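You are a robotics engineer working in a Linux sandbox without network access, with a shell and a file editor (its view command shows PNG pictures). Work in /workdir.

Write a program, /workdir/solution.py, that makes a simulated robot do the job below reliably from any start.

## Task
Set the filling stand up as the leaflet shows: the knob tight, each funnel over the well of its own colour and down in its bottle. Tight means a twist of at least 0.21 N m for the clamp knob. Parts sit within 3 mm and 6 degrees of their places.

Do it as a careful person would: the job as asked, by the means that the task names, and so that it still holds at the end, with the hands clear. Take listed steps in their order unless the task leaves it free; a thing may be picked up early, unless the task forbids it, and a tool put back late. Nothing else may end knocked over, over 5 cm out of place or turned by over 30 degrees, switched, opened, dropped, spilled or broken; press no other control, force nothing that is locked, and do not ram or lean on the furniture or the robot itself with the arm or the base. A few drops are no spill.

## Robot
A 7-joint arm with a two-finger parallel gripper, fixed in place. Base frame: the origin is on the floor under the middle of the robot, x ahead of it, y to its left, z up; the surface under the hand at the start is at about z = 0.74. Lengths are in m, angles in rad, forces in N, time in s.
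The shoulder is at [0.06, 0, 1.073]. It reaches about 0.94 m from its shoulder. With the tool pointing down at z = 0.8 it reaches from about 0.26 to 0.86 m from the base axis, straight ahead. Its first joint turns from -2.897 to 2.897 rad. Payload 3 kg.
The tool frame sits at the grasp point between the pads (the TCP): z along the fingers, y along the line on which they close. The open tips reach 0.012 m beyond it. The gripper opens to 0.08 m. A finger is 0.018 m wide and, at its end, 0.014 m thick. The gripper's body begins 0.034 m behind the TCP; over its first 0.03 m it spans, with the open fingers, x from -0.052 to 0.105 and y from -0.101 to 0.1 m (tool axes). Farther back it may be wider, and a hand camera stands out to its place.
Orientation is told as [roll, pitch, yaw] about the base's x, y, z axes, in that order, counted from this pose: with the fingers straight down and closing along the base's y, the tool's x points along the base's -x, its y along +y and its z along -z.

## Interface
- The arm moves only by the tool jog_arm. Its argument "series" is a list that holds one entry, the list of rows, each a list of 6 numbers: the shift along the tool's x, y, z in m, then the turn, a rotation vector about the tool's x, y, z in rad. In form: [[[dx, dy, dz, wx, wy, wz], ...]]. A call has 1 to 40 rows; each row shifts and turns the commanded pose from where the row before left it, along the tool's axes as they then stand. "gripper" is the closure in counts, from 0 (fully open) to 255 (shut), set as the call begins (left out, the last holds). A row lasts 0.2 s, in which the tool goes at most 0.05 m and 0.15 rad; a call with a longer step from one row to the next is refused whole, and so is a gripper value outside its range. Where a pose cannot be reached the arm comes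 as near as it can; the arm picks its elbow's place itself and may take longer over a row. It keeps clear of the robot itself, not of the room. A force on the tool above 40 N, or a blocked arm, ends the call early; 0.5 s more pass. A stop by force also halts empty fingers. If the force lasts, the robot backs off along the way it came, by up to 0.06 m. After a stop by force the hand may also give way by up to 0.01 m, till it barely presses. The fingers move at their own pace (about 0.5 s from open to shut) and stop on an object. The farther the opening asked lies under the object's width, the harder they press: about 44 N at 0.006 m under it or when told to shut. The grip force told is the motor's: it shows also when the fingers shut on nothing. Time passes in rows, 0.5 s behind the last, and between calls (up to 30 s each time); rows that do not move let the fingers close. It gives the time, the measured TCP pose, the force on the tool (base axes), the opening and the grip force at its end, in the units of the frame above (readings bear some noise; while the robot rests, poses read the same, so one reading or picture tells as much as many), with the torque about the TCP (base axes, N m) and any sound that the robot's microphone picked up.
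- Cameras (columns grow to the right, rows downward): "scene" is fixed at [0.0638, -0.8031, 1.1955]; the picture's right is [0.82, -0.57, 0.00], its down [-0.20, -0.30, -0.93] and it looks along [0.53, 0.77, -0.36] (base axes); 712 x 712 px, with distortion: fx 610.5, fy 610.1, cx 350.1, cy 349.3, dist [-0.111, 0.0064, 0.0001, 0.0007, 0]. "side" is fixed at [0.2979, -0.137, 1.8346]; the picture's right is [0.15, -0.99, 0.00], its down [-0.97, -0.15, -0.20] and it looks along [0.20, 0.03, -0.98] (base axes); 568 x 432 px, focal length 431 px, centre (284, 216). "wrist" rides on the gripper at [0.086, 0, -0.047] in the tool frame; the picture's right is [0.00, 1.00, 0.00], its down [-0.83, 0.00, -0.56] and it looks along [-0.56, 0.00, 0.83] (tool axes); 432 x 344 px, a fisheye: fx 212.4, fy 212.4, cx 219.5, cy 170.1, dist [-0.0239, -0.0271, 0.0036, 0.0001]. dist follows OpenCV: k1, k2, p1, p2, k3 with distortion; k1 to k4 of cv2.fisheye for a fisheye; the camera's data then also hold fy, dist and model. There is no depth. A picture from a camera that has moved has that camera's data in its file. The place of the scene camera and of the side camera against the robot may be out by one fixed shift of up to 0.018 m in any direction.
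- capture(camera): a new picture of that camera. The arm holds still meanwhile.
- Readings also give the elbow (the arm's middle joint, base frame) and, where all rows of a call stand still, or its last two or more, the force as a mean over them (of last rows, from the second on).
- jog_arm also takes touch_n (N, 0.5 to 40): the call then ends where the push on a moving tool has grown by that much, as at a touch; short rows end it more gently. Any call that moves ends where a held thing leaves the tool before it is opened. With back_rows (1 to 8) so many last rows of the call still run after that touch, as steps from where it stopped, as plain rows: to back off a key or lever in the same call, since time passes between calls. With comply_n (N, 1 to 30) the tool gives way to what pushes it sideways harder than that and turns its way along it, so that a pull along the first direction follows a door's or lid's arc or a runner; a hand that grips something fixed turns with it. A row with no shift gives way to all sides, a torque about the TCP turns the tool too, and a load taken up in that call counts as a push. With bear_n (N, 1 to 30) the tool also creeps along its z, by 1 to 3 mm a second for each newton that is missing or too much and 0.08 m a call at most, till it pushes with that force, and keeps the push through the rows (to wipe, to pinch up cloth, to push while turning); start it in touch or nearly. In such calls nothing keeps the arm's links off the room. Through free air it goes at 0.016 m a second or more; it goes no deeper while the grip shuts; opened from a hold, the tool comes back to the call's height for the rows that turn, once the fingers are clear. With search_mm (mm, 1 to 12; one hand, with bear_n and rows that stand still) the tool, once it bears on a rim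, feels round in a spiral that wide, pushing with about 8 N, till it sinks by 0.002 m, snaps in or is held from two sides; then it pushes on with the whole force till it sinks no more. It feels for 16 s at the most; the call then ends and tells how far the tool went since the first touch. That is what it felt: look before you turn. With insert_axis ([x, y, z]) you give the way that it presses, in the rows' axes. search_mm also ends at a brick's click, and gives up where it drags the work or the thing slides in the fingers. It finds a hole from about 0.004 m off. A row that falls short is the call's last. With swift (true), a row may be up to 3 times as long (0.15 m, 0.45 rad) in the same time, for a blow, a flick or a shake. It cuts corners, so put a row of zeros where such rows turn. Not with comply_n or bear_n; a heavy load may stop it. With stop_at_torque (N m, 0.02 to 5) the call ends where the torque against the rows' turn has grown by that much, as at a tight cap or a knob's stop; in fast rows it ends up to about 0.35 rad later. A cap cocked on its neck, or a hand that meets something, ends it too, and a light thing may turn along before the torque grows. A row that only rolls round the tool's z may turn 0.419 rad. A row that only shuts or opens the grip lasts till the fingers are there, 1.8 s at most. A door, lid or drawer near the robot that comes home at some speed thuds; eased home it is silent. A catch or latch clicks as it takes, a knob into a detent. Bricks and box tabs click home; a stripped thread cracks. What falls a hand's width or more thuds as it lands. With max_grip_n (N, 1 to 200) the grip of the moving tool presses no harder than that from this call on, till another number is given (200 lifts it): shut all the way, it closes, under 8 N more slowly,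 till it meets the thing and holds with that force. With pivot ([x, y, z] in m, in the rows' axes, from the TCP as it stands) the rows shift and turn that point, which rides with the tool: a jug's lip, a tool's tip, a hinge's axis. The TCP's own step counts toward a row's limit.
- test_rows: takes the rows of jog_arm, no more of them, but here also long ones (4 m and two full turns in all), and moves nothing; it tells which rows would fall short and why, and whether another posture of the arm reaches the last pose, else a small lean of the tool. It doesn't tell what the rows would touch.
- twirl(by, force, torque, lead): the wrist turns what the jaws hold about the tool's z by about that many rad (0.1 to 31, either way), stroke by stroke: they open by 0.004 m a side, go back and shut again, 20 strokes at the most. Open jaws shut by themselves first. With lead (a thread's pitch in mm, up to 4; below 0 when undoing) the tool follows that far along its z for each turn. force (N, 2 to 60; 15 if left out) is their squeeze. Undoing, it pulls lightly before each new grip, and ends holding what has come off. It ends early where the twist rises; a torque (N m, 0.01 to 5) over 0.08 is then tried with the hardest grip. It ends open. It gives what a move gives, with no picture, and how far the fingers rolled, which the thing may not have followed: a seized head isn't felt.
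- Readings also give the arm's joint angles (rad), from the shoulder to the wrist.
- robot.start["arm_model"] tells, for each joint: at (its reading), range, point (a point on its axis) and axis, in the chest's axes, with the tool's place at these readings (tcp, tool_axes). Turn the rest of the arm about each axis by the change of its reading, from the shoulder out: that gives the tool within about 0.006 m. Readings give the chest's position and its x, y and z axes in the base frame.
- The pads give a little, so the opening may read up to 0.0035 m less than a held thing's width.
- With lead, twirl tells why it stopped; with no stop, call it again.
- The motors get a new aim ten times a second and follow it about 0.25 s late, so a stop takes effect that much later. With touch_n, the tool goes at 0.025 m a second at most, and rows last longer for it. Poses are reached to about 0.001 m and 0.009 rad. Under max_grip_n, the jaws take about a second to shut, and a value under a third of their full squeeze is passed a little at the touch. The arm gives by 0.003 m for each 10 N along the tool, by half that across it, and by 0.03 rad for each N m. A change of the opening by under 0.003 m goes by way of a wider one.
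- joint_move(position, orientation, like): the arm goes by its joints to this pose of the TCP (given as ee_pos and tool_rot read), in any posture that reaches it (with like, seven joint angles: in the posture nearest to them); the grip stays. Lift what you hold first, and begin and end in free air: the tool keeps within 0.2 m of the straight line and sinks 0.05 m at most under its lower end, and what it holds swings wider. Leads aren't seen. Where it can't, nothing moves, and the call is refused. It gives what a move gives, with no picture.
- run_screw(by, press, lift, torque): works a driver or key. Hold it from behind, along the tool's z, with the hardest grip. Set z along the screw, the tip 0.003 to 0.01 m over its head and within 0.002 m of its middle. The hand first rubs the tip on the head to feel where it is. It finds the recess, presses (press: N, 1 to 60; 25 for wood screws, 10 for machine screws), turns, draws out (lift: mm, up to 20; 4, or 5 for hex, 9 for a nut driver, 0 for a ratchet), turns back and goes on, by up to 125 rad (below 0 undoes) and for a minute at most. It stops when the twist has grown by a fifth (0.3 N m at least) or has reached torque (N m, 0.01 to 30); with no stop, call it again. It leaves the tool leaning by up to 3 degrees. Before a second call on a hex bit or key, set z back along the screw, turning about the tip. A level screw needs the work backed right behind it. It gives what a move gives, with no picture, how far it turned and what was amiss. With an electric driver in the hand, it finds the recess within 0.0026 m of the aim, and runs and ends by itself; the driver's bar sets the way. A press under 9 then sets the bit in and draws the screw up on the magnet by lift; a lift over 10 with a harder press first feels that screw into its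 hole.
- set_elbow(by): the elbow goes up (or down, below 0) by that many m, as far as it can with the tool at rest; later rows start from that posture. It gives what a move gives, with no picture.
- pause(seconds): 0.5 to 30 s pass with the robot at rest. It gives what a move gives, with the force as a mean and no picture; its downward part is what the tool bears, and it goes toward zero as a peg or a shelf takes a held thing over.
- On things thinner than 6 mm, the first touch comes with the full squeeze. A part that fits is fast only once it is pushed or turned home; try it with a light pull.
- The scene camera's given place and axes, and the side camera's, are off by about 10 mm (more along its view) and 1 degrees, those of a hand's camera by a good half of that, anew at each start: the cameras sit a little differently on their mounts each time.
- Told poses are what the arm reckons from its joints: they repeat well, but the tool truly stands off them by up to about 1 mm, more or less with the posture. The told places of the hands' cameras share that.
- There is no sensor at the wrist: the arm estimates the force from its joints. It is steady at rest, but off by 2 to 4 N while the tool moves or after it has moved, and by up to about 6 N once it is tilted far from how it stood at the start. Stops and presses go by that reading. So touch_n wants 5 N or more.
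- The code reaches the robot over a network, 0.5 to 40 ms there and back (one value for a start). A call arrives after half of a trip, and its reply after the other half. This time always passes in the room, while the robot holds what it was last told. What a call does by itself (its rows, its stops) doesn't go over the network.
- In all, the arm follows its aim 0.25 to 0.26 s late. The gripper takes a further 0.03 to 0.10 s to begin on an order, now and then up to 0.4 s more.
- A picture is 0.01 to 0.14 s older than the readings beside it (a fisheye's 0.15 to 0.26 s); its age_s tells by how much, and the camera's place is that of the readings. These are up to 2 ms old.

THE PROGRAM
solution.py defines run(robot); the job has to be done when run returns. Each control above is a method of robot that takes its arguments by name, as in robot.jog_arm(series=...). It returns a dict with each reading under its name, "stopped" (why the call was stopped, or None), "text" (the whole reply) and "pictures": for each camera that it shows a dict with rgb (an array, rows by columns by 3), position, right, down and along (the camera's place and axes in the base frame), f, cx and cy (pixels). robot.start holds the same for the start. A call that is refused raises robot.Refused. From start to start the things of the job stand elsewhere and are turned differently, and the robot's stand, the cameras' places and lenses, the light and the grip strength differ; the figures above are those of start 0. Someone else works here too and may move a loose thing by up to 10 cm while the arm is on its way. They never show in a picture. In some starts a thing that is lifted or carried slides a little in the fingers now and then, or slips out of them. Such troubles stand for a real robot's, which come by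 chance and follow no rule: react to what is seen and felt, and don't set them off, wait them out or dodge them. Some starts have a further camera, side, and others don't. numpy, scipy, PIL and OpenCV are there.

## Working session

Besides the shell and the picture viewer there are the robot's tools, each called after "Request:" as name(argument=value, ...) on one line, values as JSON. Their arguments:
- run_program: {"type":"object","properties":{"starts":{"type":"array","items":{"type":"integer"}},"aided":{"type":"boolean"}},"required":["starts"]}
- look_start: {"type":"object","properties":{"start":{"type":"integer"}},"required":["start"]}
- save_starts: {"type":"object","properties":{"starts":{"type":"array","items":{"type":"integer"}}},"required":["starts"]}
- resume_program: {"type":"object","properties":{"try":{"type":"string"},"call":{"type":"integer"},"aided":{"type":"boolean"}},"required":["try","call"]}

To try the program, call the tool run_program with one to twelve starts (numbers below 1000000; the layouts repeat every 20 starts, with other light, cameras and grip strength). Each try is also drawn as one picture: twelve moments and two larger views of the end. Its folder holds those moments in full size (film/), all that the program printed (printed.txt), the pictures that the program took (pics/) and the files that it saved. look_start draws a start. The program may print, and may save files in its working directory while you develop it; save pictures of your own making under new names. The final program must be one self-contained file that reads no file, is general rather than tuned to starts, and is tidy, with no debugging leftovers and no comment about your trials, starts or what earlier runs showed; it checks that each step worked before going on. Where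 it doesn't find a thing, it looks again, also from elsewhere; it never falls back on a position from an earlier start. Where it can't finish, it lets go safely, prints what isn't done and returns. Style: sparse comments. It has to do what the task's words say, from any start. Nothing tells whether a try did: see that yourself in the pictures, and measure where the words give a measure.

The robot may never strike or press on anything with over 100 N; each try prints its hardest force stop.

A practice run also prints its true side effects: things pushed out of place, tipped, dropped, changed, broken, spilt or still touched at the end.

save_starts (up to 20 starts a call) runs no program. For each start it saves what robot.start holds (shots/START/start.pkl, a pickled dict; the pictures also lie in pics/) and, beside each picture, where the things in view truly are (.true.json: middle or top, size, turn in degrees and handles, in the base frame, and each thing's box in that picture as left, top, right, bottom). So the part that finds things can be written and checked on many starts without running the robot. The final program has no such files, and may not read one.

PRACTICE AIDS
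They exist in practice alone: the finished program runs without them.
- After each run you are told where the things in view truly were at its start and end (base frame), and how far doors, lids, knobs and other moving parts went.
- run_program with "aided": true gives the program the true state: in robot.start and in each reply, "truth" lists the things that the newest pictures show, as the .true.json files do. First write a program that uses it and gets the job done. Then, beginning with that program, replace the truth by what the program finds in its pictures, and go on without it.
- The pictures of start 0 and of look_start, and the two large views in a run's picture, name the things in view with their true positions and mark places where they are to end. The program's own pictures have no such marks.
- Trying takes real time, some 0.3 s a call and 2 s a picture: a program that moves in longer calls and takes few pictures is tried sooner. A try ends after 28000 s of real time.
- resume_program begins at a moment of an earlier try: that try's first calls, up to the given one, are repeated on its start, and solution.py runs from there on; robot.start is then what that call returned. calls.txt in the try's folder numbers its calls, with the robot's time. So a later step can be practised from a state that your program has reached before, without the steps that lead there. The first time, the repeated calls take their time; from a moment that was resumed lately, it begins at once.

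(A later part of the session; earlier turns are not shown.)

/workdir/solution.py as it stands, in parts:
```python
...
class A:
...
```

View /workdir/v/a.png

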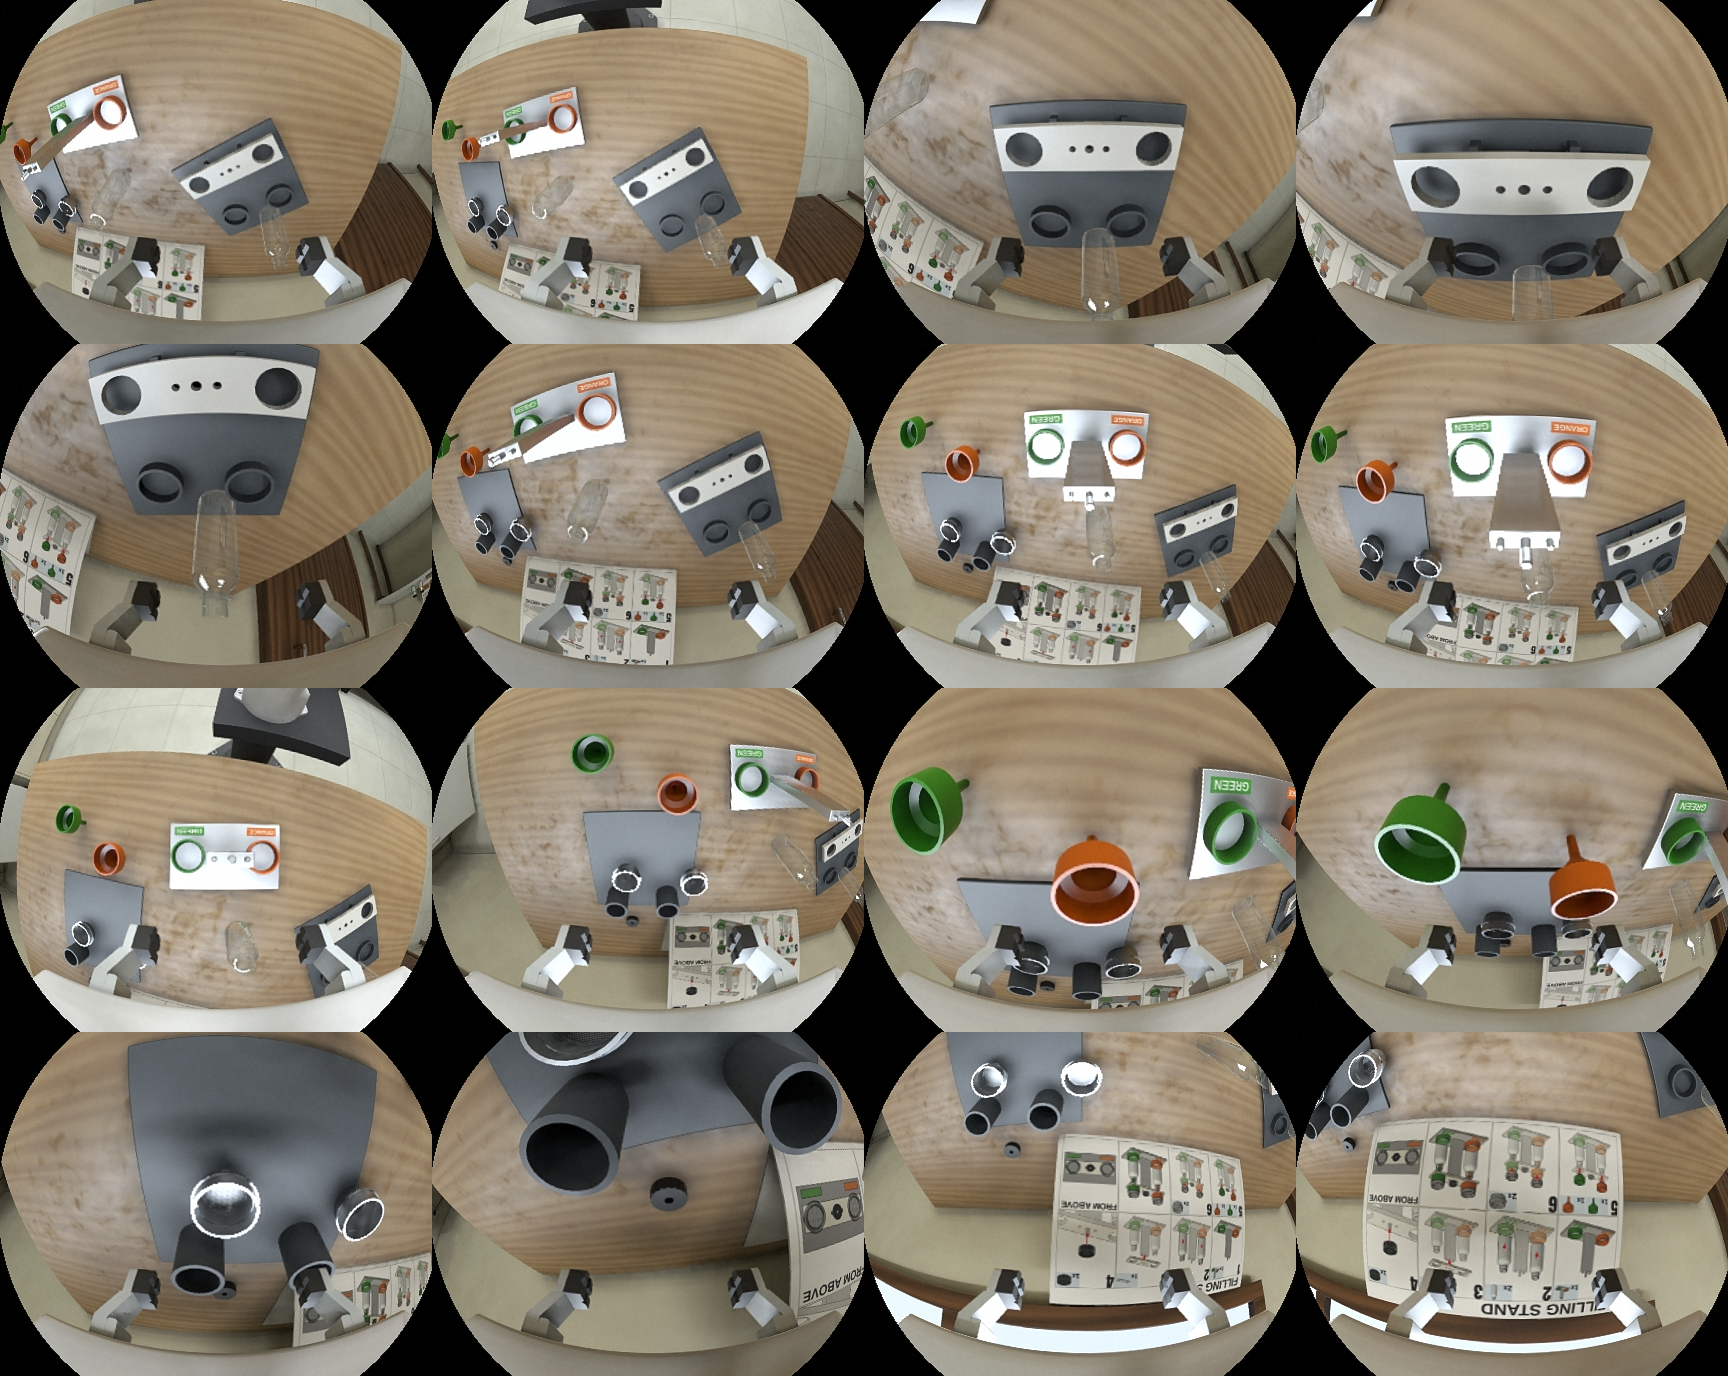

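```bash
cd /workdir; python3 -c "
import pickle, numpy as np
from scipy.spatial.transform import Rotation as Rot
np.set_printoptions(precision=4,suppress=True,linewidth=200)
R0=np.diag([-1.,1,-1])
for i in range(20):
    s=pickle.load(open(f'shots/{i}/start.pkl','rb'))
    p=np.array(s['ee_pos']);R=Rot.from_euler('xyz',s['tool_rot']).as_matrix()@R0
    w=s['pictures']['wrist']
    print(i,p,np.round(s['tool_rot'],2),'cam',R.T@(w['position']-p),R.T@w['along'],(R.T@w['right']).round(2),w['rgb'].shape[:2],w['f'],w['cx'],w['cy'],w.get('model'),w.get('dist'),list(s['pictures'])[2:], s['chest position'][2], s['arm_model']['point'][0])
for i in range(20):
    s=pickle.load(open(f'shots/{i}/start.pkl','rb'))
    print(i,[(c,w['rgb'].shape[:2],w['f'],w.get('model'),w['position'].round(2)) for c,w in s['pictures'].items() if c!='wrist'])
"
```

```text
0 [0.4372 0.211  1.037 ] [ 0. -0.  0.] cam [ 0.0856 -0.0002 -0.0474] [-0.5627  0.0007  0.8267] [-0.  1. -0.] (344, 432) 212.4 219.5 170.1 fisheye [-0.0239 -0.0271  0.0036  0.0001] ['side'] 1.073 [0.06, 0.0, 0.0]
1 [0.4117 0.1245 1.0729] [0. 0. 0.] cam [ 0.0861  0.0003 -0.0474] [-0.5614 -0.0003  0.8275] [-0.  1. -0.] (344, 432) 212.4 219.5 170.1 fisheye [-0.0239 -0.0271  0.0036  0.0001] ['side'] 1.0729 [0.06, 0.0, 0.0]
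2 [0.2845 0.4568 1.0283] [0. 0. 0.] cam [ 0.0862 -0.0003 -0.0474] [-0.562  -0.0003  0.8272] [0. 1. 0.] (344, 432) 212.4 219.5 170.1 fisheye [-0.0239 -0.0271  0.0036  0.0001] ['side'] 1.0732 [0.06, 0.0, 0.0]
3 [0.3394 0.3468 1.1129] [0. 0. 0.] cam [ 0.0857  0.0005 -0.0475] [-0.5621 -0.0005  0.8271] [0. 1. 0.] (344, 432) 212.4 219.5 170.1 fisheye [-0.0239 -0.0271  0.0036  0.0001] ['side'] 1.0731 [0.06, 0.0, 0.0]
4 [ 0.3143 -0.3699  1.0986] [0. 0. 0.] cam [ 0.0858 -0.0005 -0.0473] [-0.5622  0.0009  0.827 ] [-0.  1. -0.] (344, 432) 212.4 219.5 170.1 fisheye [-0.0239 -0.0271  0.0036  0.0001] ['side'] 1.0731 [0.06, 0.0, 0.0]
5 [0.4398 0.2049 1.0815] [0. 0. 0.] cam [ 0.0858 -0.0002 -0.0477] [-0.5625  0.0006  0.8268] [ 0.  1. -0.] (344, 432) 212.4 219.5 170.1 fisheye [-0.0239 -0.0271  0.0036  0.0001] ['side'] 1.073 [0.06, 0.0, 0.0]
6 [ 0.2066 -0.4369  1.0955] [0. 0. 0.] cam [ 0.086   0.0001 -0.0476] [-0.5616  0.0002  0.8274] [-0.  1. -0.] (344, 432) 212.4 219.5 170.1 fisheye [-0.0239 -0.0271  0.0036  0.0001] ['side'] 1.0728 [0.06, 0.0, 0.0]
7 [0.4034 0.0746 1.0867] [-0.  0.  0.] cam [ 0.0855  0.0001 -0.0476] [-0.5625 -0.0023  0.8268] [-0.  1.  0.] (344, 432) 212.4 219.5 170.1 fisheye [-0.0239 -0.0271  0.0036  0.0001] ['side'] 1.0729 [0.06, 0.0, 0.0]
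8 [ 0.3996 -0.2935  1.0591] [0. 0. 0.] cam [ 0.0857  0.0004 -0.0474] [-0.563   0.0007  0.8265] [-0.  1. -0.] (344, 432) 212.4 219.5 170.1 fisheye [-0.0239 -0.0271  0.0036  0.0001] ['side'] 1.0731 [0.06, 0.0, 0.0]
9 [0.4913 0.1305 1.0351] [0. 0. 0.] cam [ 0.0822  0.0007 -0.0426] [-0.562  -0.0011  0.8272] [-0.  1.  0.] (344, 432) 212.4 219.5 170.1 fisheye [-0.0239 -0.0271  0.0036  0.0001] ['side'] 1.0728 [0.06, 0.0, 0.0]
10 [0.2753 0.4392 1.0484] [0. 0. 0.] cam [ 0.0853 -0.0002 -0.0474] [-0.5626  0.0008  0.8267] [ 0.  1. -0.] (344, 432) 212.4 219.5 170.1 fisheye [-0.0239 -0.0271  0.0036  0.0001] ['side'] 1.0731 [0.06, 0.0, 0.0]
11 [ 0.3701 -0.1438  1.0859] [0. 0. 0.] cam [ 0.0859 -0.0005 -0.0478] [-0.562   0.0006  0.8272] [ 0.  1. -0.] (344, 432) 212.4 219.5 170.1 fisheye [-0.0239 -0.0271  0.0036  0.0001] ['side'] 1.0731 [0.06, 0.0, 0.0]
12 [0.478  0.0833 1.0779] [ 0.  0. -0.] cam [ 0.0845 -0.     -0.0461] [-0.5637  0.      0.826 ] [-0.  1. -0.] (344, 432) 212.4 219.5 170.1 fisheye [-0.0239 -0.0271  0.0036  0.0001] ['side'] 1.0732 [0.06, 0.0, 0.0]
13 [ 0.4067 -0.2913  1.0367] [0. 0. 0.] cam [ 0.0858  0.0002 -0.0474] [-0.5645 -0.0008  0.8255] [0. 1. 0.] (344, 432) 212.4 219.5 170.1 fisheye [-0.0239 -0.0271  0.0036  0.0001] ['side'] 1.0728 [0.06, 0.0, 0.0]
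14 [0.3933 0.3257 1.1106] [0. 0. 0.] cam [ 0.086  -0.0002 -0.0474] [-0.5633  0.0007  0.8262] [-0.  1. -0.] (344, 432) 212.4 219.5 170.1 fisheye [-0.0239 -0.0271  0.0036  0.0001] ['side'] 1.0731 [0.06, 0.0, 0.0]
15 [ 0.5301 -0.1519  1.1068] [ 0.  0. -0.] cam [ 0.0855 -0.0003 -0.0478] [-0.5627 -0.0004  0.8266] [-0.  1.  0.] (344, 432) 212.4 219.5 170.1 fisheye [-0.0239 -0.0271  0.0036  0.0001] ['side'] 1.0729 [0.06, 0.0, 0.0]
16 [0.5347 0.0133 1.02  ] [0. 0. 0.] cam [ 0.0857  0.0002 -0.0476] [-0.5624 -0.0005  0.8269] [-0.  1. -0.] (344, 432) 212.4 219.5 170.1 fisheye [-0.0239 -0.0271  0.0036  0.0001] ['side'] 1.073 [0.06, 0.0, 0.0]
17 [ 0.4829 -0.0463  1.0788] [0. 0. 0.] cam [ 0.0828 -0.0004 -0.0427] [-0.5619  0.0006  0.8272] [0. 1. 0.] (344, 432) 212.4 219.5 170.1 fisheye [-0.0239 -0.0271  0.0036  0.0001] ['side'] 1.073 [0.06, 0.0, 0.0]
18 [ 0.48   -0.1675  1.1007] [0. 0. 0.] cam [ 0.0856 -0.0003 -0.0475] [-0.5634  0.001   0.8261] [ 0.  1. -0.] (344, 432) 212.4 219.5 170.1 fisheye [-0.0239 -0.0271  0.0036  0.0001] ['side'] 1.073 [0.06, 0.0, 0.0]
19 [0.4225 0.0325 1.0669] [0. 0. 0.] cam [ 0.0861  0.0004 -0.0474] [-0.5613 -0.0011  0.8275] [-0.  1.  0.] (344, 432) 212.4 219.5 170.1 fisheye [-0.0239 -0.0271  0.0036  0.0001] ['side'] 1.0729 [0.06, 0.0, 0.0]
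0 [('scene', (712, 712), 610.5, 'radial', array([ 0.06, -0.8 ,  1.2 ])), ('side', (432, 568), 431.2, None, array([ 0.3 , -0.14,  1.83]))]
1 [('scene', (712, 712), 838.2, 'radial', array([-0.06, -1.19,  1.15])), ('side', (432, 568), 439.1, None, array([ 0.36, -0.11,  1.85]))]
2 [('scene', (712, 712), 845.5, 'radial', array([ 0.97, -0.74,  1.24])), ('side', (432, 568), 459.9, None, array([0.39, 0.23, 1.86]))]
3 [('scene', (712, 712), 623.9, 'radial', array([ 0.77, -0.12,  1.17])), ('side', (432, 568), 546.3, None, array([0.37, 0.67, 1.8 ]))]
4 [('scene', (712, 712), 741.1, 'radial', array([-0.09, -1.32,  1.17])), ('side', (432, 568), 461.9, None, array([ 0.34, -0.49,  1.81]))]
5 [('scene', (712, 712), 619.7, 'radial', array([ 0.22, -0.86,  1.28])), ('side', (432, 568), 424.2, None, array([ 0.38, -0.28,  1.81]))]
6 [('scene', (712, 712), 860.9, 'radial', array([ 0.16, -1.25,  1.35])), ('side', (432, 568), 559.4, None, array([ 0.26, -0.27,  1.74]))]
7 [('scene', (712, 712), 640.0, 'radial', array([ 0.68, -0.4 ,  1.24])), ('side', (432, 568), 526.7, None, array([0.13, 0.42, 1.81]))]
8 [('scene', (712, 712), 693.4, 'radial', array([ 0.31, -0.81,  1.22])), ('side', (432, 568), 418.0, None, array([0.36, 0.04, 1.84]))]
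9 [('scene', (712, 712), 860.9, 'radial', array([-0.27, -1.05,  1.53])), ('side', (432, 568), 593.5, None, array([0.24, 0.21, 2.16]))]
10 [('scene', (712, 712), 519.6, 'radial', array([-0.39,  0.37,  1.31])), ('side', (432, 568), 340.9, None, array([0.39, 0.19, 1.83]))]
11 [('scene', (712, 712), 651.1, 'radial', array([0.11, 0.53, 1.28])), ('side', (432, 568), 593.5, None, array([ 0.22, -0.42,  2.1 ]))]
12 [('scene', (712, 712), 566.1, 'radial', array([-0.01,  0.61,  1.11])), ('side', (432, 568), 593.5, None, array([ 0.14, -0.01,  2.12]))]
13 [('scene', (712, 712), 591.8, 'radial', array([0.45, 0.77, 1.28])), ('side', (432, 568), 418.9, None, array([ 0.67, -0.45,  1.79]))]
14 [('scene', (712, 712), 553.8, 'radial', array([ 0.1 , -0.43,  1.24])), ('side', (432, 568), 528.2, None, array([0.46, 0.01, 1.79]))]
15 [('scene', (712, 712), 667.4, 'radial', array([0.2 , 0.82, 1.19])), ('side', (432, 568), 593.5, None, array([ 0.04, -0.08,  2.18]))]
16 [('scene', (712, 712), 860.9, 'radial', array([ 0.61, -1.27,  1.18])), ('side', (432, 568), 370.3, None, array([0.53, 0.25, 1.83]))]
17 [('scene', (712, 712), 860.9, 'radial', array([ 0.09, -1.12,  1.38])), ('side', (432, 568), 507.5, None, array([ 0.62, -0.39,  2.14]))]
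18 [('scene', (712, 712), 860.9, 'radial', array([-0.07,  0.99,  1.43])), ('side', (432, 568), 420.9, None, array([0.66, 0.07, 1.86]))]
19 [('scene', (712, 712), 848.7, 'radial', array([ 1.08, -0.65,  1.35])), ('side', (432, 568), 340.5, None, array([0.6 , 0.02, 1.75]))]
```

```bash
cd /workdir; mkdir -p src; cat > src/a_base.py <<'EOF'
import numpy as np
import cv2
from scipy import ndimage
from scipy.spatial.transform import Rotation

UP = np.array([0.0, 0.0, 1.0])
TOOL_DOWN = np.diag([-1.0, 1.0, -1.0])


def norm(v):
    return np.linalg.norm(v, axis=-1)


def unit(v):
    v = np.asarray(v, float)
    return v / np.maximum(norm(v), 1e-12)[..., None]


def rot(vec):
    return Rotation.from_rotvec(vec).as_matrix()


def rotvec(R):
    return Rotation.from_matrix(R).as_rotvec()


def rot_z(a):
    return rot(np.multiply.outer(a, UP))


def wrap(a, period=2 * np.pi):
    return (a + period / 2) % period - period / 2


def frame(R=None, p=(0, 0, 0)):
    R = np.eye(3) if R is None else np.asarray(R, float)
    p = np.asarray(p, float)
    T = np.zeros(np.broadcast_shapes(R.shape[:-2], p.shape[:-1]) + (4, 4))
    T[..., :3, :3], T[..., :3, 3], T[..., 3, 3] = R, p, 1
    return T


def inv(T):
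    Rt = np.swapaxes(T[..., :3, :3], -1, -2)
    return frame(Rt, -(Rt @ T[..., :3, 3:])[..., 0])


def apply(T, P):
    return P @ np.swapaxes(T[..., :3, :3], -1, -2) + T[..., None, :3, 3]


def shifted(T, d):
    T = T.copy()
    T[..., :3, 3] += d
    return T


def turn_between(a, b):
    axis = np.cross(a, b)
    if norm(axis) < 1e-9:
        return np.eye(3)
    return rot(unit(axis) * np.arctan2(norm(axis), np.dot(a, b)))


def axis_frame(axis, p):
    return frame(turn_between(UP, unit(axis)), p)


def blend(A, B, s):
    s = np.asarray(s, float)
    w = rotvec(A[:3, :3].T @ B[:3, :3])
    return frame(A[:3, :3] @ rot(np.multiply.outer(s, w)), A[:3, 3] + np.multiply.outer(s, B[:3, 3] - A[:3, 3]))


def gap(A, B):
    return norm(A[:3, 3] - B[:3, 3]), norm(rotvec(A[:3, :3].T @ B[:3, :3]))


class Kinematics:
    def __init__(self, start):
        m = start["arm_model"]
        chest = frame(np.array(start["chest axes"]).T, start["chest position"])
        self.q0 = np.array(m["at"])
        self.lo, self.hi = np.array(m["range"]).T
        self.point = apply(chest, np.array(m["point"]))
        self.axis = unit(np.array(m["axis"]) @ chest[:3, :3].T)
        self.tool = chest @ frame(rot(rotvec(np.array(m["tool_axes"]).T)), m["tcp"])
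        self.skew = np.array([np.cross(a, np.eye(3)).T for a in self.axis])
        self.shoulder = self.point[0]

    def chain(self, q):
        d = np.asarray(q) - self.q0
        T, out = np.eye(4), []
        for i, K in enumerate(self.skew):
            s, c = np.sin(d[..., i, None, None]), np.cos(d[..., i, None, None])
            R = np.eye(3) + s * K + (1 - c) * (K @ K)
            T = T @ frame(R, self.point[i] - R @ self.point[i])
            out.append(T)
        return out

    def fk(self, q):
        return self.chain(q)[-1] @ self.tool

    def jacobian(self, q):
        chain = self.chain(q)
        T = chain[-1] @ self.tool
        cols = []
        for C, p, a in zip(chain, self.point, self.axis):
            w = C[..., :3, :3] @ a
            arm = T[..., :3, 3] - C[..., :3, :3] @ p - C[..., :3, 3]
            cols.append(np.concatenate([np.cross(w, arm), 0.25 * w], -1))
        return T, np.stack(cols, -1)

    def ik(self, T, q, margin=0.05, steps=40):
        q = np.array(np.broadcast_to(q, (len(T), 7)))
        lo, hi = self.lo + margin, self.hi - margin
        live, ok = np.arange(len(T)), np.zeros(len(T), bool)
        for _ in range(steps):
            now, J = self.jacobian(q[live])
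            w = rotvec(T[live, :3, :3] @ np.swapaxes(now[:, :3, :3], 1, 2))
            e = np.concatenate([T[live, :3, 3] - now[:, :3, 3], 0.25 * w], 1)
            done = norm(e) < 3e-4
            ok[live[done]] = True
            live, J, e = live[~done], J[~done], e[~done]
            if not len(live):
                break
            damp = (1e-4 + 0.05 * norm(e) ** 2)[:, None, None] * np.eye(6)
            for _ in range(2):
                Jt = np.swapaxes(J, 1, 2)
                dq = (Jt @ np.linalg.solve(J @ Jt + damp, e[..., None]))[..., 0]
                stuck = ((q[live] <= lo) & (dq < 0)) | ((q[live] >= hi) & (dq > 0))
                J = J * ~stuck[:, None]
            dq /= np.maximum(1, np.abs(dq).max(1) / 0.5)[:, None]
            q[live] = np.clip(q[live] + dq, lo, hi)
        return q, ok
EOF
cat > t1.py <<'EOF'
import pickle,re,sys,time
exec(open('src/a_base.py').read())
np.set_printoptions(precision=4,suppress=True,linewidth=200)
s=pickle.load(open('shots/0/start.pkl','rb'))
K=Kinematics(s)
q=K.q0
for l in open('runs/003_start0/printed.txt'):
    if l.startswith('jog'):
        g=lambda n: np.array(eval(re.search(n+r': (\[.*?\])',l).group(1)))
        T=frame(Rotation.from_euler('xyz',g('tool_rot')).as_matrix()@TOOL_DOWN,g('ee_pos'))
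        qq=g('joint angles'); F=K.fk(qq)
        q1=q
        for X in blend(K.fk(q),T,np.linspace(0,1,10)): q1=K.ik(X[None],q1)[0][0]
        print(F[:3,3]-T[:3,3],rotvec(F[:3,:3]@T[:3,:3].T),qq,q1-qq); q=qq
t=time.time(); Q=np.random.uniform(K.lo,K.hi,(2000,7)); print(K.ik(K.fk(Q),K.q0)[1].mean(),time.time()-t)
C=K.chain(np.array([0,0,0,np.pi/2,0,np.pi/2,0]))
for c,p,a in zip(C,K.point,K.axis): print(apply(c,p[None]),c[:3,:3]@a)
print(C[-1]@K.tool)
EOF
python3 t1.py
```

```text
[ 0.0006 -0.0004  0.0003] [-0.0006  0.0002 -0.    ] [ 0.447 -0.044 -0.065  2.005  0.108  1.461  0.356] [ 0.0039 -0.0022 -0.003   0.0037  0.0006 -0.0024  0.0002]
[0.0004 0.0007 0.0008] [-0.0003 -0.0009  0.0021] [ 0.44   0.251 -0.017  2.224  0.005  0.67  -0.133] [ 0.0153  0.0005 -0.0161  0.002   0.0075 -0.0017 -0.0041]
[-0.0005  0.0014 -0.0002] [0.0005 0.0006 0.0015] [ 0.435  0.407 -0.01   2.22   0.009  0.517 -0.133] [ 0.0023 -0.001  -0.0047  0.001   0.0023 -0.0002 -0.0025]
[0.0004 0.0003 0.0006] [ 0.0001 -0.0021 -0.0003] [ 0.449  0.286  0.031  2.224  0.042  0.326 -0.108] [ 0.0044 -0.0002 -0.0042  0.0009  0.0061  0.0013 -0.005 ]
[-0.0001  0.0008 -0.0006] [-0.0008  0.0016  0.0025] [ 0.325 -0.267 -0.099  2.421 -0.03   0.986  0.246] [ 0.0125 -0.0022 -0.0137  0.0005 -0.0041 -0.0004  0.004 ]
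[0.0003 0.0002 0.    ] [ 0.0004 -0.0018  0.0006] [ 0.206 -0.461 -0.34   2.571 -0.173  1.016 -0.148] [-0.0242  0.0038  0.0228 -0.0002  0.012   0.0004 -0.0096]
[ 0.0005  0.0004 -0.0001] [-0.0008  0.      0.0023] [ 0.206 -0.34  -0.365  2.669 -0.175  0.798 -0.159] [ 0.0043 -0.0028 -0.006   0.0014 -0.0027  0.0009  0.003 ]
[ 0.0007 -0.0001  0.0007] [-0.0006 -0.003  -0.0014] [ 0.244  0.08  -0.326  1.993 -0.105  1.655 -0.209] [ 0.0096  0.0007 -0.0097  0.0016  0.0003  0.0008 -0.002 ]
[ 0.0002  0.0005 -0.0008] [-0.0003  0.0018  0.002 ] [-0.023 -0.024 -0.574  2.152 -0.012  1.014 -0.592] [ 0.0203 -0.0018 -0.0212 -0.0003 -0.0002  0.0001  0.0012]
[ 0.0001 -0.     -0.0003] [ 0.0009 -0.     -0.0012] [-0.002  0.276 -0.529  2.389  0.264  0.524 -0.74 ] [-0.0377 -0.0073  0.0356  0.0019 -0.0246 -0.0032  0.0164]
[ 0.0003 -0.     -0.0002] [-0.0003  0.0013 -0.0007] [-0.326  0.192 -0.33   2.491  0.838  0.332 -1.419] [ 0.0066 -0.0005 -0.0068  0.0003  0.0052  0.0014 -0.0053]
[ 0.0006 -0.0002  0.0006] [ 0.0001 -0.0011  0.0027] [-0.159  0.803 -0.45   1.511  0.394  0.927 -0.73 ] [-0.008  -0.0035  0.0112  0.0031 -0.011  -0.0035  0.0082]
[ 0.0007  0.0014 -0.0001] [ 0.0016 -0.0005  0.0021] [-0.188  1.042 -0.387  1.166  0.545  0.721 -0.414] [ 0.0086  0.0035 -0.0165 -0.0004  0.017   0.0033 -0.0064]
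[ 0.0002 -0.0004  0.0009] [ 0.0007 -0.001  -0.0027] [ 0.134  0.279 -0.487  1.883  0.332  0.74  -0.529] [-0.0084 -0.0008  0.0099  0.0017 -0.0042 -0.0018  0.0002]
[ 0.0004  0.0005 -0.0004] [ 0.0006  0.0009 -0.0009] [ 0.37   0.365 -0.384  1.932  0.26   0.483 -0.173] [ 0.0205  0.0013 -0.0221  0.0014  0.0155  0.0007 -0.0121]
0.764 0.21638751029968262
[[0.0603 0.0001 1.073 ]] [0. 0. 1.]
[[0.0603 0.0001 1.073 ]] [-0.0004  1.     -0.    ]
[[0.0603 0.0001 1.389 ]] [-0. -0.  1.]
[[0.1428 0.0002 1.3891]] [-0.0004  1.     -0.    ]
[[0.5268 0.0004 1.4715]] [1.     0.0004 0.    ]
[[0.5268 0.0004 1.4715]] [-0.0004  1.     -0.0001]
[[0.6149 0.0004 1.3646]] [ 0.0001 -0.     -1.    ]
[[-1.     -0.0005  0.0001  0.6149]
 [-0.0005  1.     -0.      0.0003]
 [-0.0001 -0.     -1.      1.2646]
 [ 0.      0.      0.      1.    ]]
```

```bash
cd /workdir; cat > src/x_collect.py <<'EOF'

import pickle, time
def pose(r): return frame(Rotation.from_euler('xyz',r['tool_rot']).as_matrix()@TOOL_DOWN,r['ee_pos'])
class A:
    def __init__(s,robot):
        s.robot=robot; s.r=robot.start; s.log=[]; s.K=Kinematics(robot.start)
    @property
    def q(s): return np.array(s.r['joint angles'])
    def jm(s,T):
        az=np.arctan2(T[1,3],T[0,3]-0.06)
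        seeds=np.array([s.q,[az,0.2,0,2,0,1,0]])
        q,ok=s.K.ik(np.array([T,T]),seeds,margin=0.1)
        if not ok.any(): print('no ik',T[:3,3]); return False
        q=q[1] if ok[1] else q[0]
        t=time.time(); t0=s.r['t']; q0=s.q
        try:
            s.r=s.robot.joint_move(position=T[:3,3].tolist(),orientation=Rotation.from_matrix(T[:3,:3]@TOOL_DOWN).as_euler('xyz').tolist(),like=q.tolist())
        except s.robot.Refused as e:
            print('refused',e); return False
        print('jm real %.1f sim %.1f maxdq %.2f'%(time.time()-t,s.r['t']-t0,np.abs(q-q0).max()),(s.q-q).round(3),np.round(gap(T,pose(s.r)),4),s.r['stopped'])
        return True
    def go(s,T,**kw):
        A_=pose(s.r); d,a=gap(A_,T)
        n=int(max(1,np.ceil(d/0.04),np.ceil(a/0.13)))
        P=blend(A_,T,np.linspace(0,1,n+1)); D=inv(P[:-1])@P[1:]
        rows=np.c_[D[:,:3,3],rotvec(D[:,:3,:3])].tolist()
        s.r=s.robot.jog_arm(series=[rows],**kw)
        print('jog',n,np.round(gap(T,pose(s.r)),4),s.r['stopped'],s.r['wrist_force'])
    def cap(s,c='wrist',tag=''):
        r0=s.r
        s.r=s.robot.pause(seconds=0.5)
        print('  settle',np.round(gap(pose(r0),pose(s.r)),4))
        r=s.robot.capture(camera=c)
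        s.log.append(dict(pic=r['pictures'][c],cam=c,r={k:v for k,v in s.r.items() if k not in('truth','pictures')},truth=r.get('truth'),tag=tag))
def hand(az,r,z,pitch=0,yaw=0,roll=0):
    return frame(rot_z(az)@rot([roll,0,0])@rot([0,pitch,0])@rot_z(yaw)@TOOL_DOWN,[0.06+r*np.cos(az),r*np.sin(az),z])
def at(p,yaw=0,pitch=0,roll=0):
    return frame(rot_z(yaw)@rot([roll,0,0])@rot([0,pitch,0])@TOOL_DOWN,p)
EOF
cat > run1.py <<'EOF'
def run(robot):
    a=A(robot)
    st=[t for t in robot.start['truth'] if t['name']=='filling stand'][0]
    c=np.array(st['centre']); az=np.arctan2(c[1],c[0]-0.06)
    for d in (-50,-25,0,25,50):
        if a.jm(hand(az+np.radians(d),0.46,1.10,0.15)): a.cap(tag='A')
    for d,y in ((40,0.0),(20,0.0),(0,0.0),(-20,0.0),(-40,0.0)):
        if a.jm(hand(az+np.radians(d),0.70,1.08,0.1,y)): a.cap(tag='B')
    for y in (-1.5,0,1.5):
        if a.jm(at([c[0],c[1],1.02],az+y,0.0)): a.cap(tag='S')
    a.cap('scene')
    pickle.dump(dict(start=robot.start,log=a.log),open('log.pkl','wb'))
EOF
cat src/a_base.py src/x_collect.py run1.py > solution.py
```

```text
(no output)
```

Request:
run_program(starts=[17], aided=true)

```text
start 17: the program ran to its end; ended at 40 s after 41 calls; force stops 0; side effects: none; picture: runs/004_start17/film.png
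truly, at the start (base frame, m): filling stand middle [0.5, -0.015, 0.845], turned -5.0 degrees; funnel bridge middle [0.539, 0.227, 0.765], turned -76.0 degrees; open bottle middle [0.802, 0.3, 0.764], turned -82.0 degrees; filling funnel middle [0.49, -0.403, 0.78], turned -73.0 degrees; strainer cup middle [0.551, -0.232, 0.764], turned -80.0 degrees; open bottle middle [0.779, 0.082, 0.764], turned -167.0 degrees; filling funnel middle [0.674, -0.413, 0.788], turned -86.0 degrees; strainer cup middle [0.582, -0.446, 0.761], turned -108.0 degrees; clamp knob middle [0.602, -0.151, 0.749], turned -8.0 degrees
truly, at the end (base frame, m): filling stand middle [0.5, -0.015, 0.845], turned -5.0 degrees; funnel bridge middle [0.539, 0.227, 0.765], turned -76.0 degrees; open bottle middle [0.802, 0.3, 0.764], turned -82.0 degrees; filling funnel middle [0.49, -0.403, 0.78], turned -73.0 degrees; strainer cup middle [0.551, -0.232, 0.764], turned -80.0 degrees; open bottle middle [0.779, 0.082, 0.764], turned -167.0 degrees; filling funnel middle [0.674, -0.413, 0.788], turned -86.0 degrees; strainer cup middle [0.582, -0.446, 0.761], turned -108.0 degrees; clamp knob middle [0.602, -0.151, 0.749], turned -8.0 degrees; parts board middle [0.612, 0.245, 0.751], turned -76.0 degrees; parts board middle [0.658, -0.32, 0.772], turned -90.0 degrees
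jm real 1.2 sim 2.0 maxdq 0.82 [ 0.036  0.    -0.035 -0.001 -0.009  0.001  0.005] [0.0008 0.003 ] None
  settle [0.0004 0.    ]
jm real 0.9 sim 2.2 maxdq 0.40 [ 0.004  0.003 -0.007 -0.003  0.     0.005  0.002] [0.001  0.0061] None
  settle [0.0001 0.    ]
jm real 0.8 sim 1.4 maxdq 0.43 [-0.006  0.     0.005  0.001  0.     0.001 -0.002] [0.0004 0.0044] None
  settle [0.0008 0.0051]
jm real 1.2 sim 2.1 maxdq 0.44 [-0.023  0.     0.023 -0.001  0.002  0.001 -0.   ] [0.0007 0.004 ] None
  settle [0.0001 0.    ]
jm real 0.7 sim 1.4 maxdq 0.46 [-0.027 -0.004  0.026  0.004  0.003 -0.002 -0.005] [0.001  0.0042] None
  settle [0.0011 0.0032]
jm real 1.3 sim 2.3 maxdq 0.98 [ 0.018 -0.002 -0.028  0.006  0.014 -0.003 -0.012] [0.0012 0.0046] None
  settle [0.0005 0.002 ]
jm real 0.7 sim 1.3 maxdq 0.37 [-0.001  0.003 -0.002 -0.007  0.003  0.006 -0.   ] [0.0015 0.0054] None
  settle [0.0005 0.0038]
jm real 1.1 sim 1.4 maxdq 0.35 [ 0.003  0.007 -0.007 -0.013  0.005  0.01  -0.002] [0.0021 0.0055] None
  settle [0.0013 0.0031]
jm real 1.0 sim 2.0 maxdq 0.35 [ 0.011  0.005 -0.016 -0.012  0.007  0.008 -0.   ] [0.001  0.0035] None
  settle [0.     0.0027]
jm real 0.8 sim 1.3 maxdq 0.36 [ 0.016 -0.002 -0.024  0.002  0.014 -0.001 -0.002] [0.0006 0.0049] None
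  settle [0.0013 0.0052]
jm real 2.3 sim 3.5 maxdq 1.50 [-0.005  0.     0.005 -0.003 -0.     0.    -0.006] [0.0009 0.0055] None
  settle [0.0001 0.    ]
jm real 1.8 sim 2.8 maxdq 1.50 [ 0.027 -0.001 -0.03  -0.    -0.005  0.002  0.005] [0.0008 0.0044] None
  settle [0.     0.0022]
jm real 1.7 sim 2.7 maxdq 1.51 [ 0.03   0.    -0.031 -0.001 -0.008 -0.002  0.006] [0.0006 0.002 ] None
  settle [0.0002 0.002 ]
  settle [0. 0.]
```

```bash
cd /workdir; cat > sheet.py <<'EOF'
import sys,glob
from PIL import Image
def sheet(ims,cols,out,scale=1):
    ims=[Image.open(i) if isinstance(i,str) else Image.fromarray(i) for i in ims]
    w,h=ims[0].size; w=int(w*scale);h=int(h*scale)
    M=Image.new('RGB',(w*cols,h*((len(ims)+cols-1)//cols)))
    for j,i in enumerate(ims): M.paste(i.resize((w,h),Image.BICUBIC),((j%cols)*w,(j//cols)*h))
    M.save(out)
if __name__=='__main__':
    fs=sorted(glob.glob(sys.argv[1]+'/pics/*wrist.png'))
    a,b=int(sys.argv[2]),int(sys.argv[3])
    print(len(fs),[f[-13:-10] for f in fs[a:b]])
    sheet(fs[a:b],int(sys.argv[4]) if len(sys.argv)>4 else 4,'v/a.png',float(sys.argv[5]) if len(sys.argv)>5 else 1)
EOF
python3 sheet.py runs/004_start17 2 14
```

```text
14 ['007', '010', '014', '017', '021', '024', '028', '031', '035', '038', '042', '045']
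```

View /workdir/v/a.png

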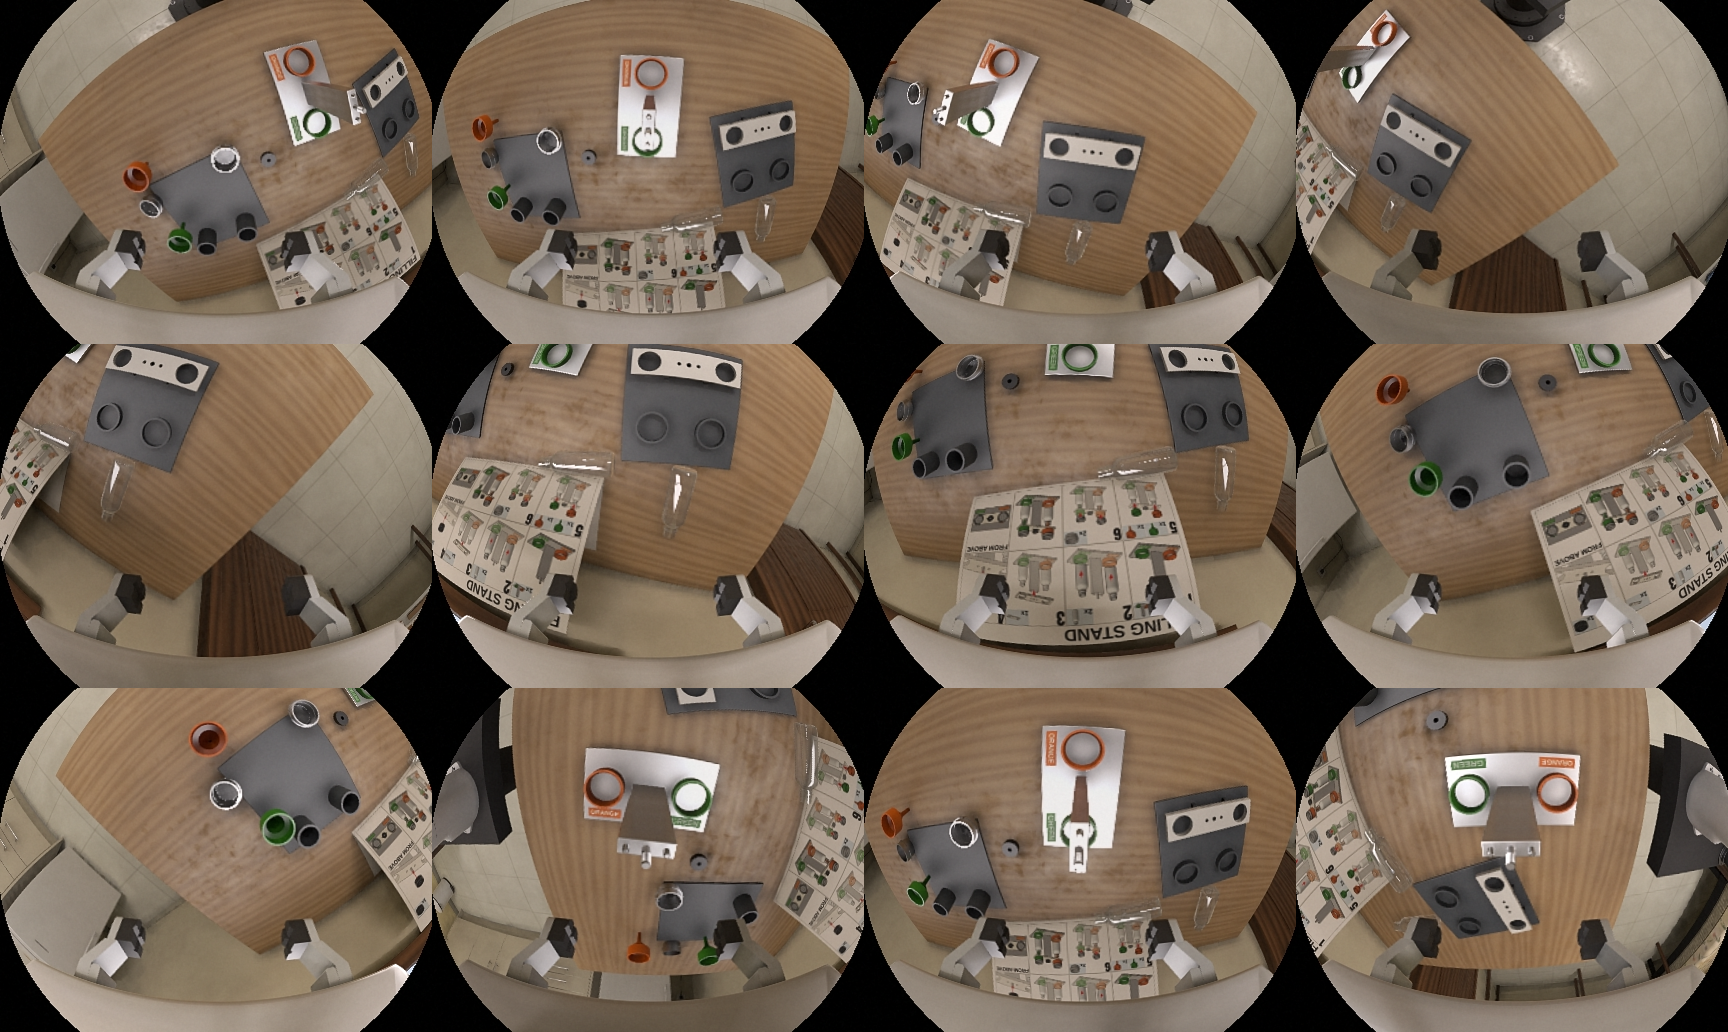

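```bash
cd /workdir; sed -i 's/(-50,-25,0,25,50)/(-44,-22,0,22,44)/; s/0.46,1.10,0.15/0.48,1.10,0.25/; s/0.70,1.08,0.1,y/0.69,1.07,0.2,y/' run1.py; sed -i "s/^        print('jm real/        if 0: print('jm real/; s/^        print('  settle/        if 0: print('  settle/" src/x_collect.py; cat src/a_base.py src/x_collect.py run1.py > solution.py
```

```text
(no output)
```

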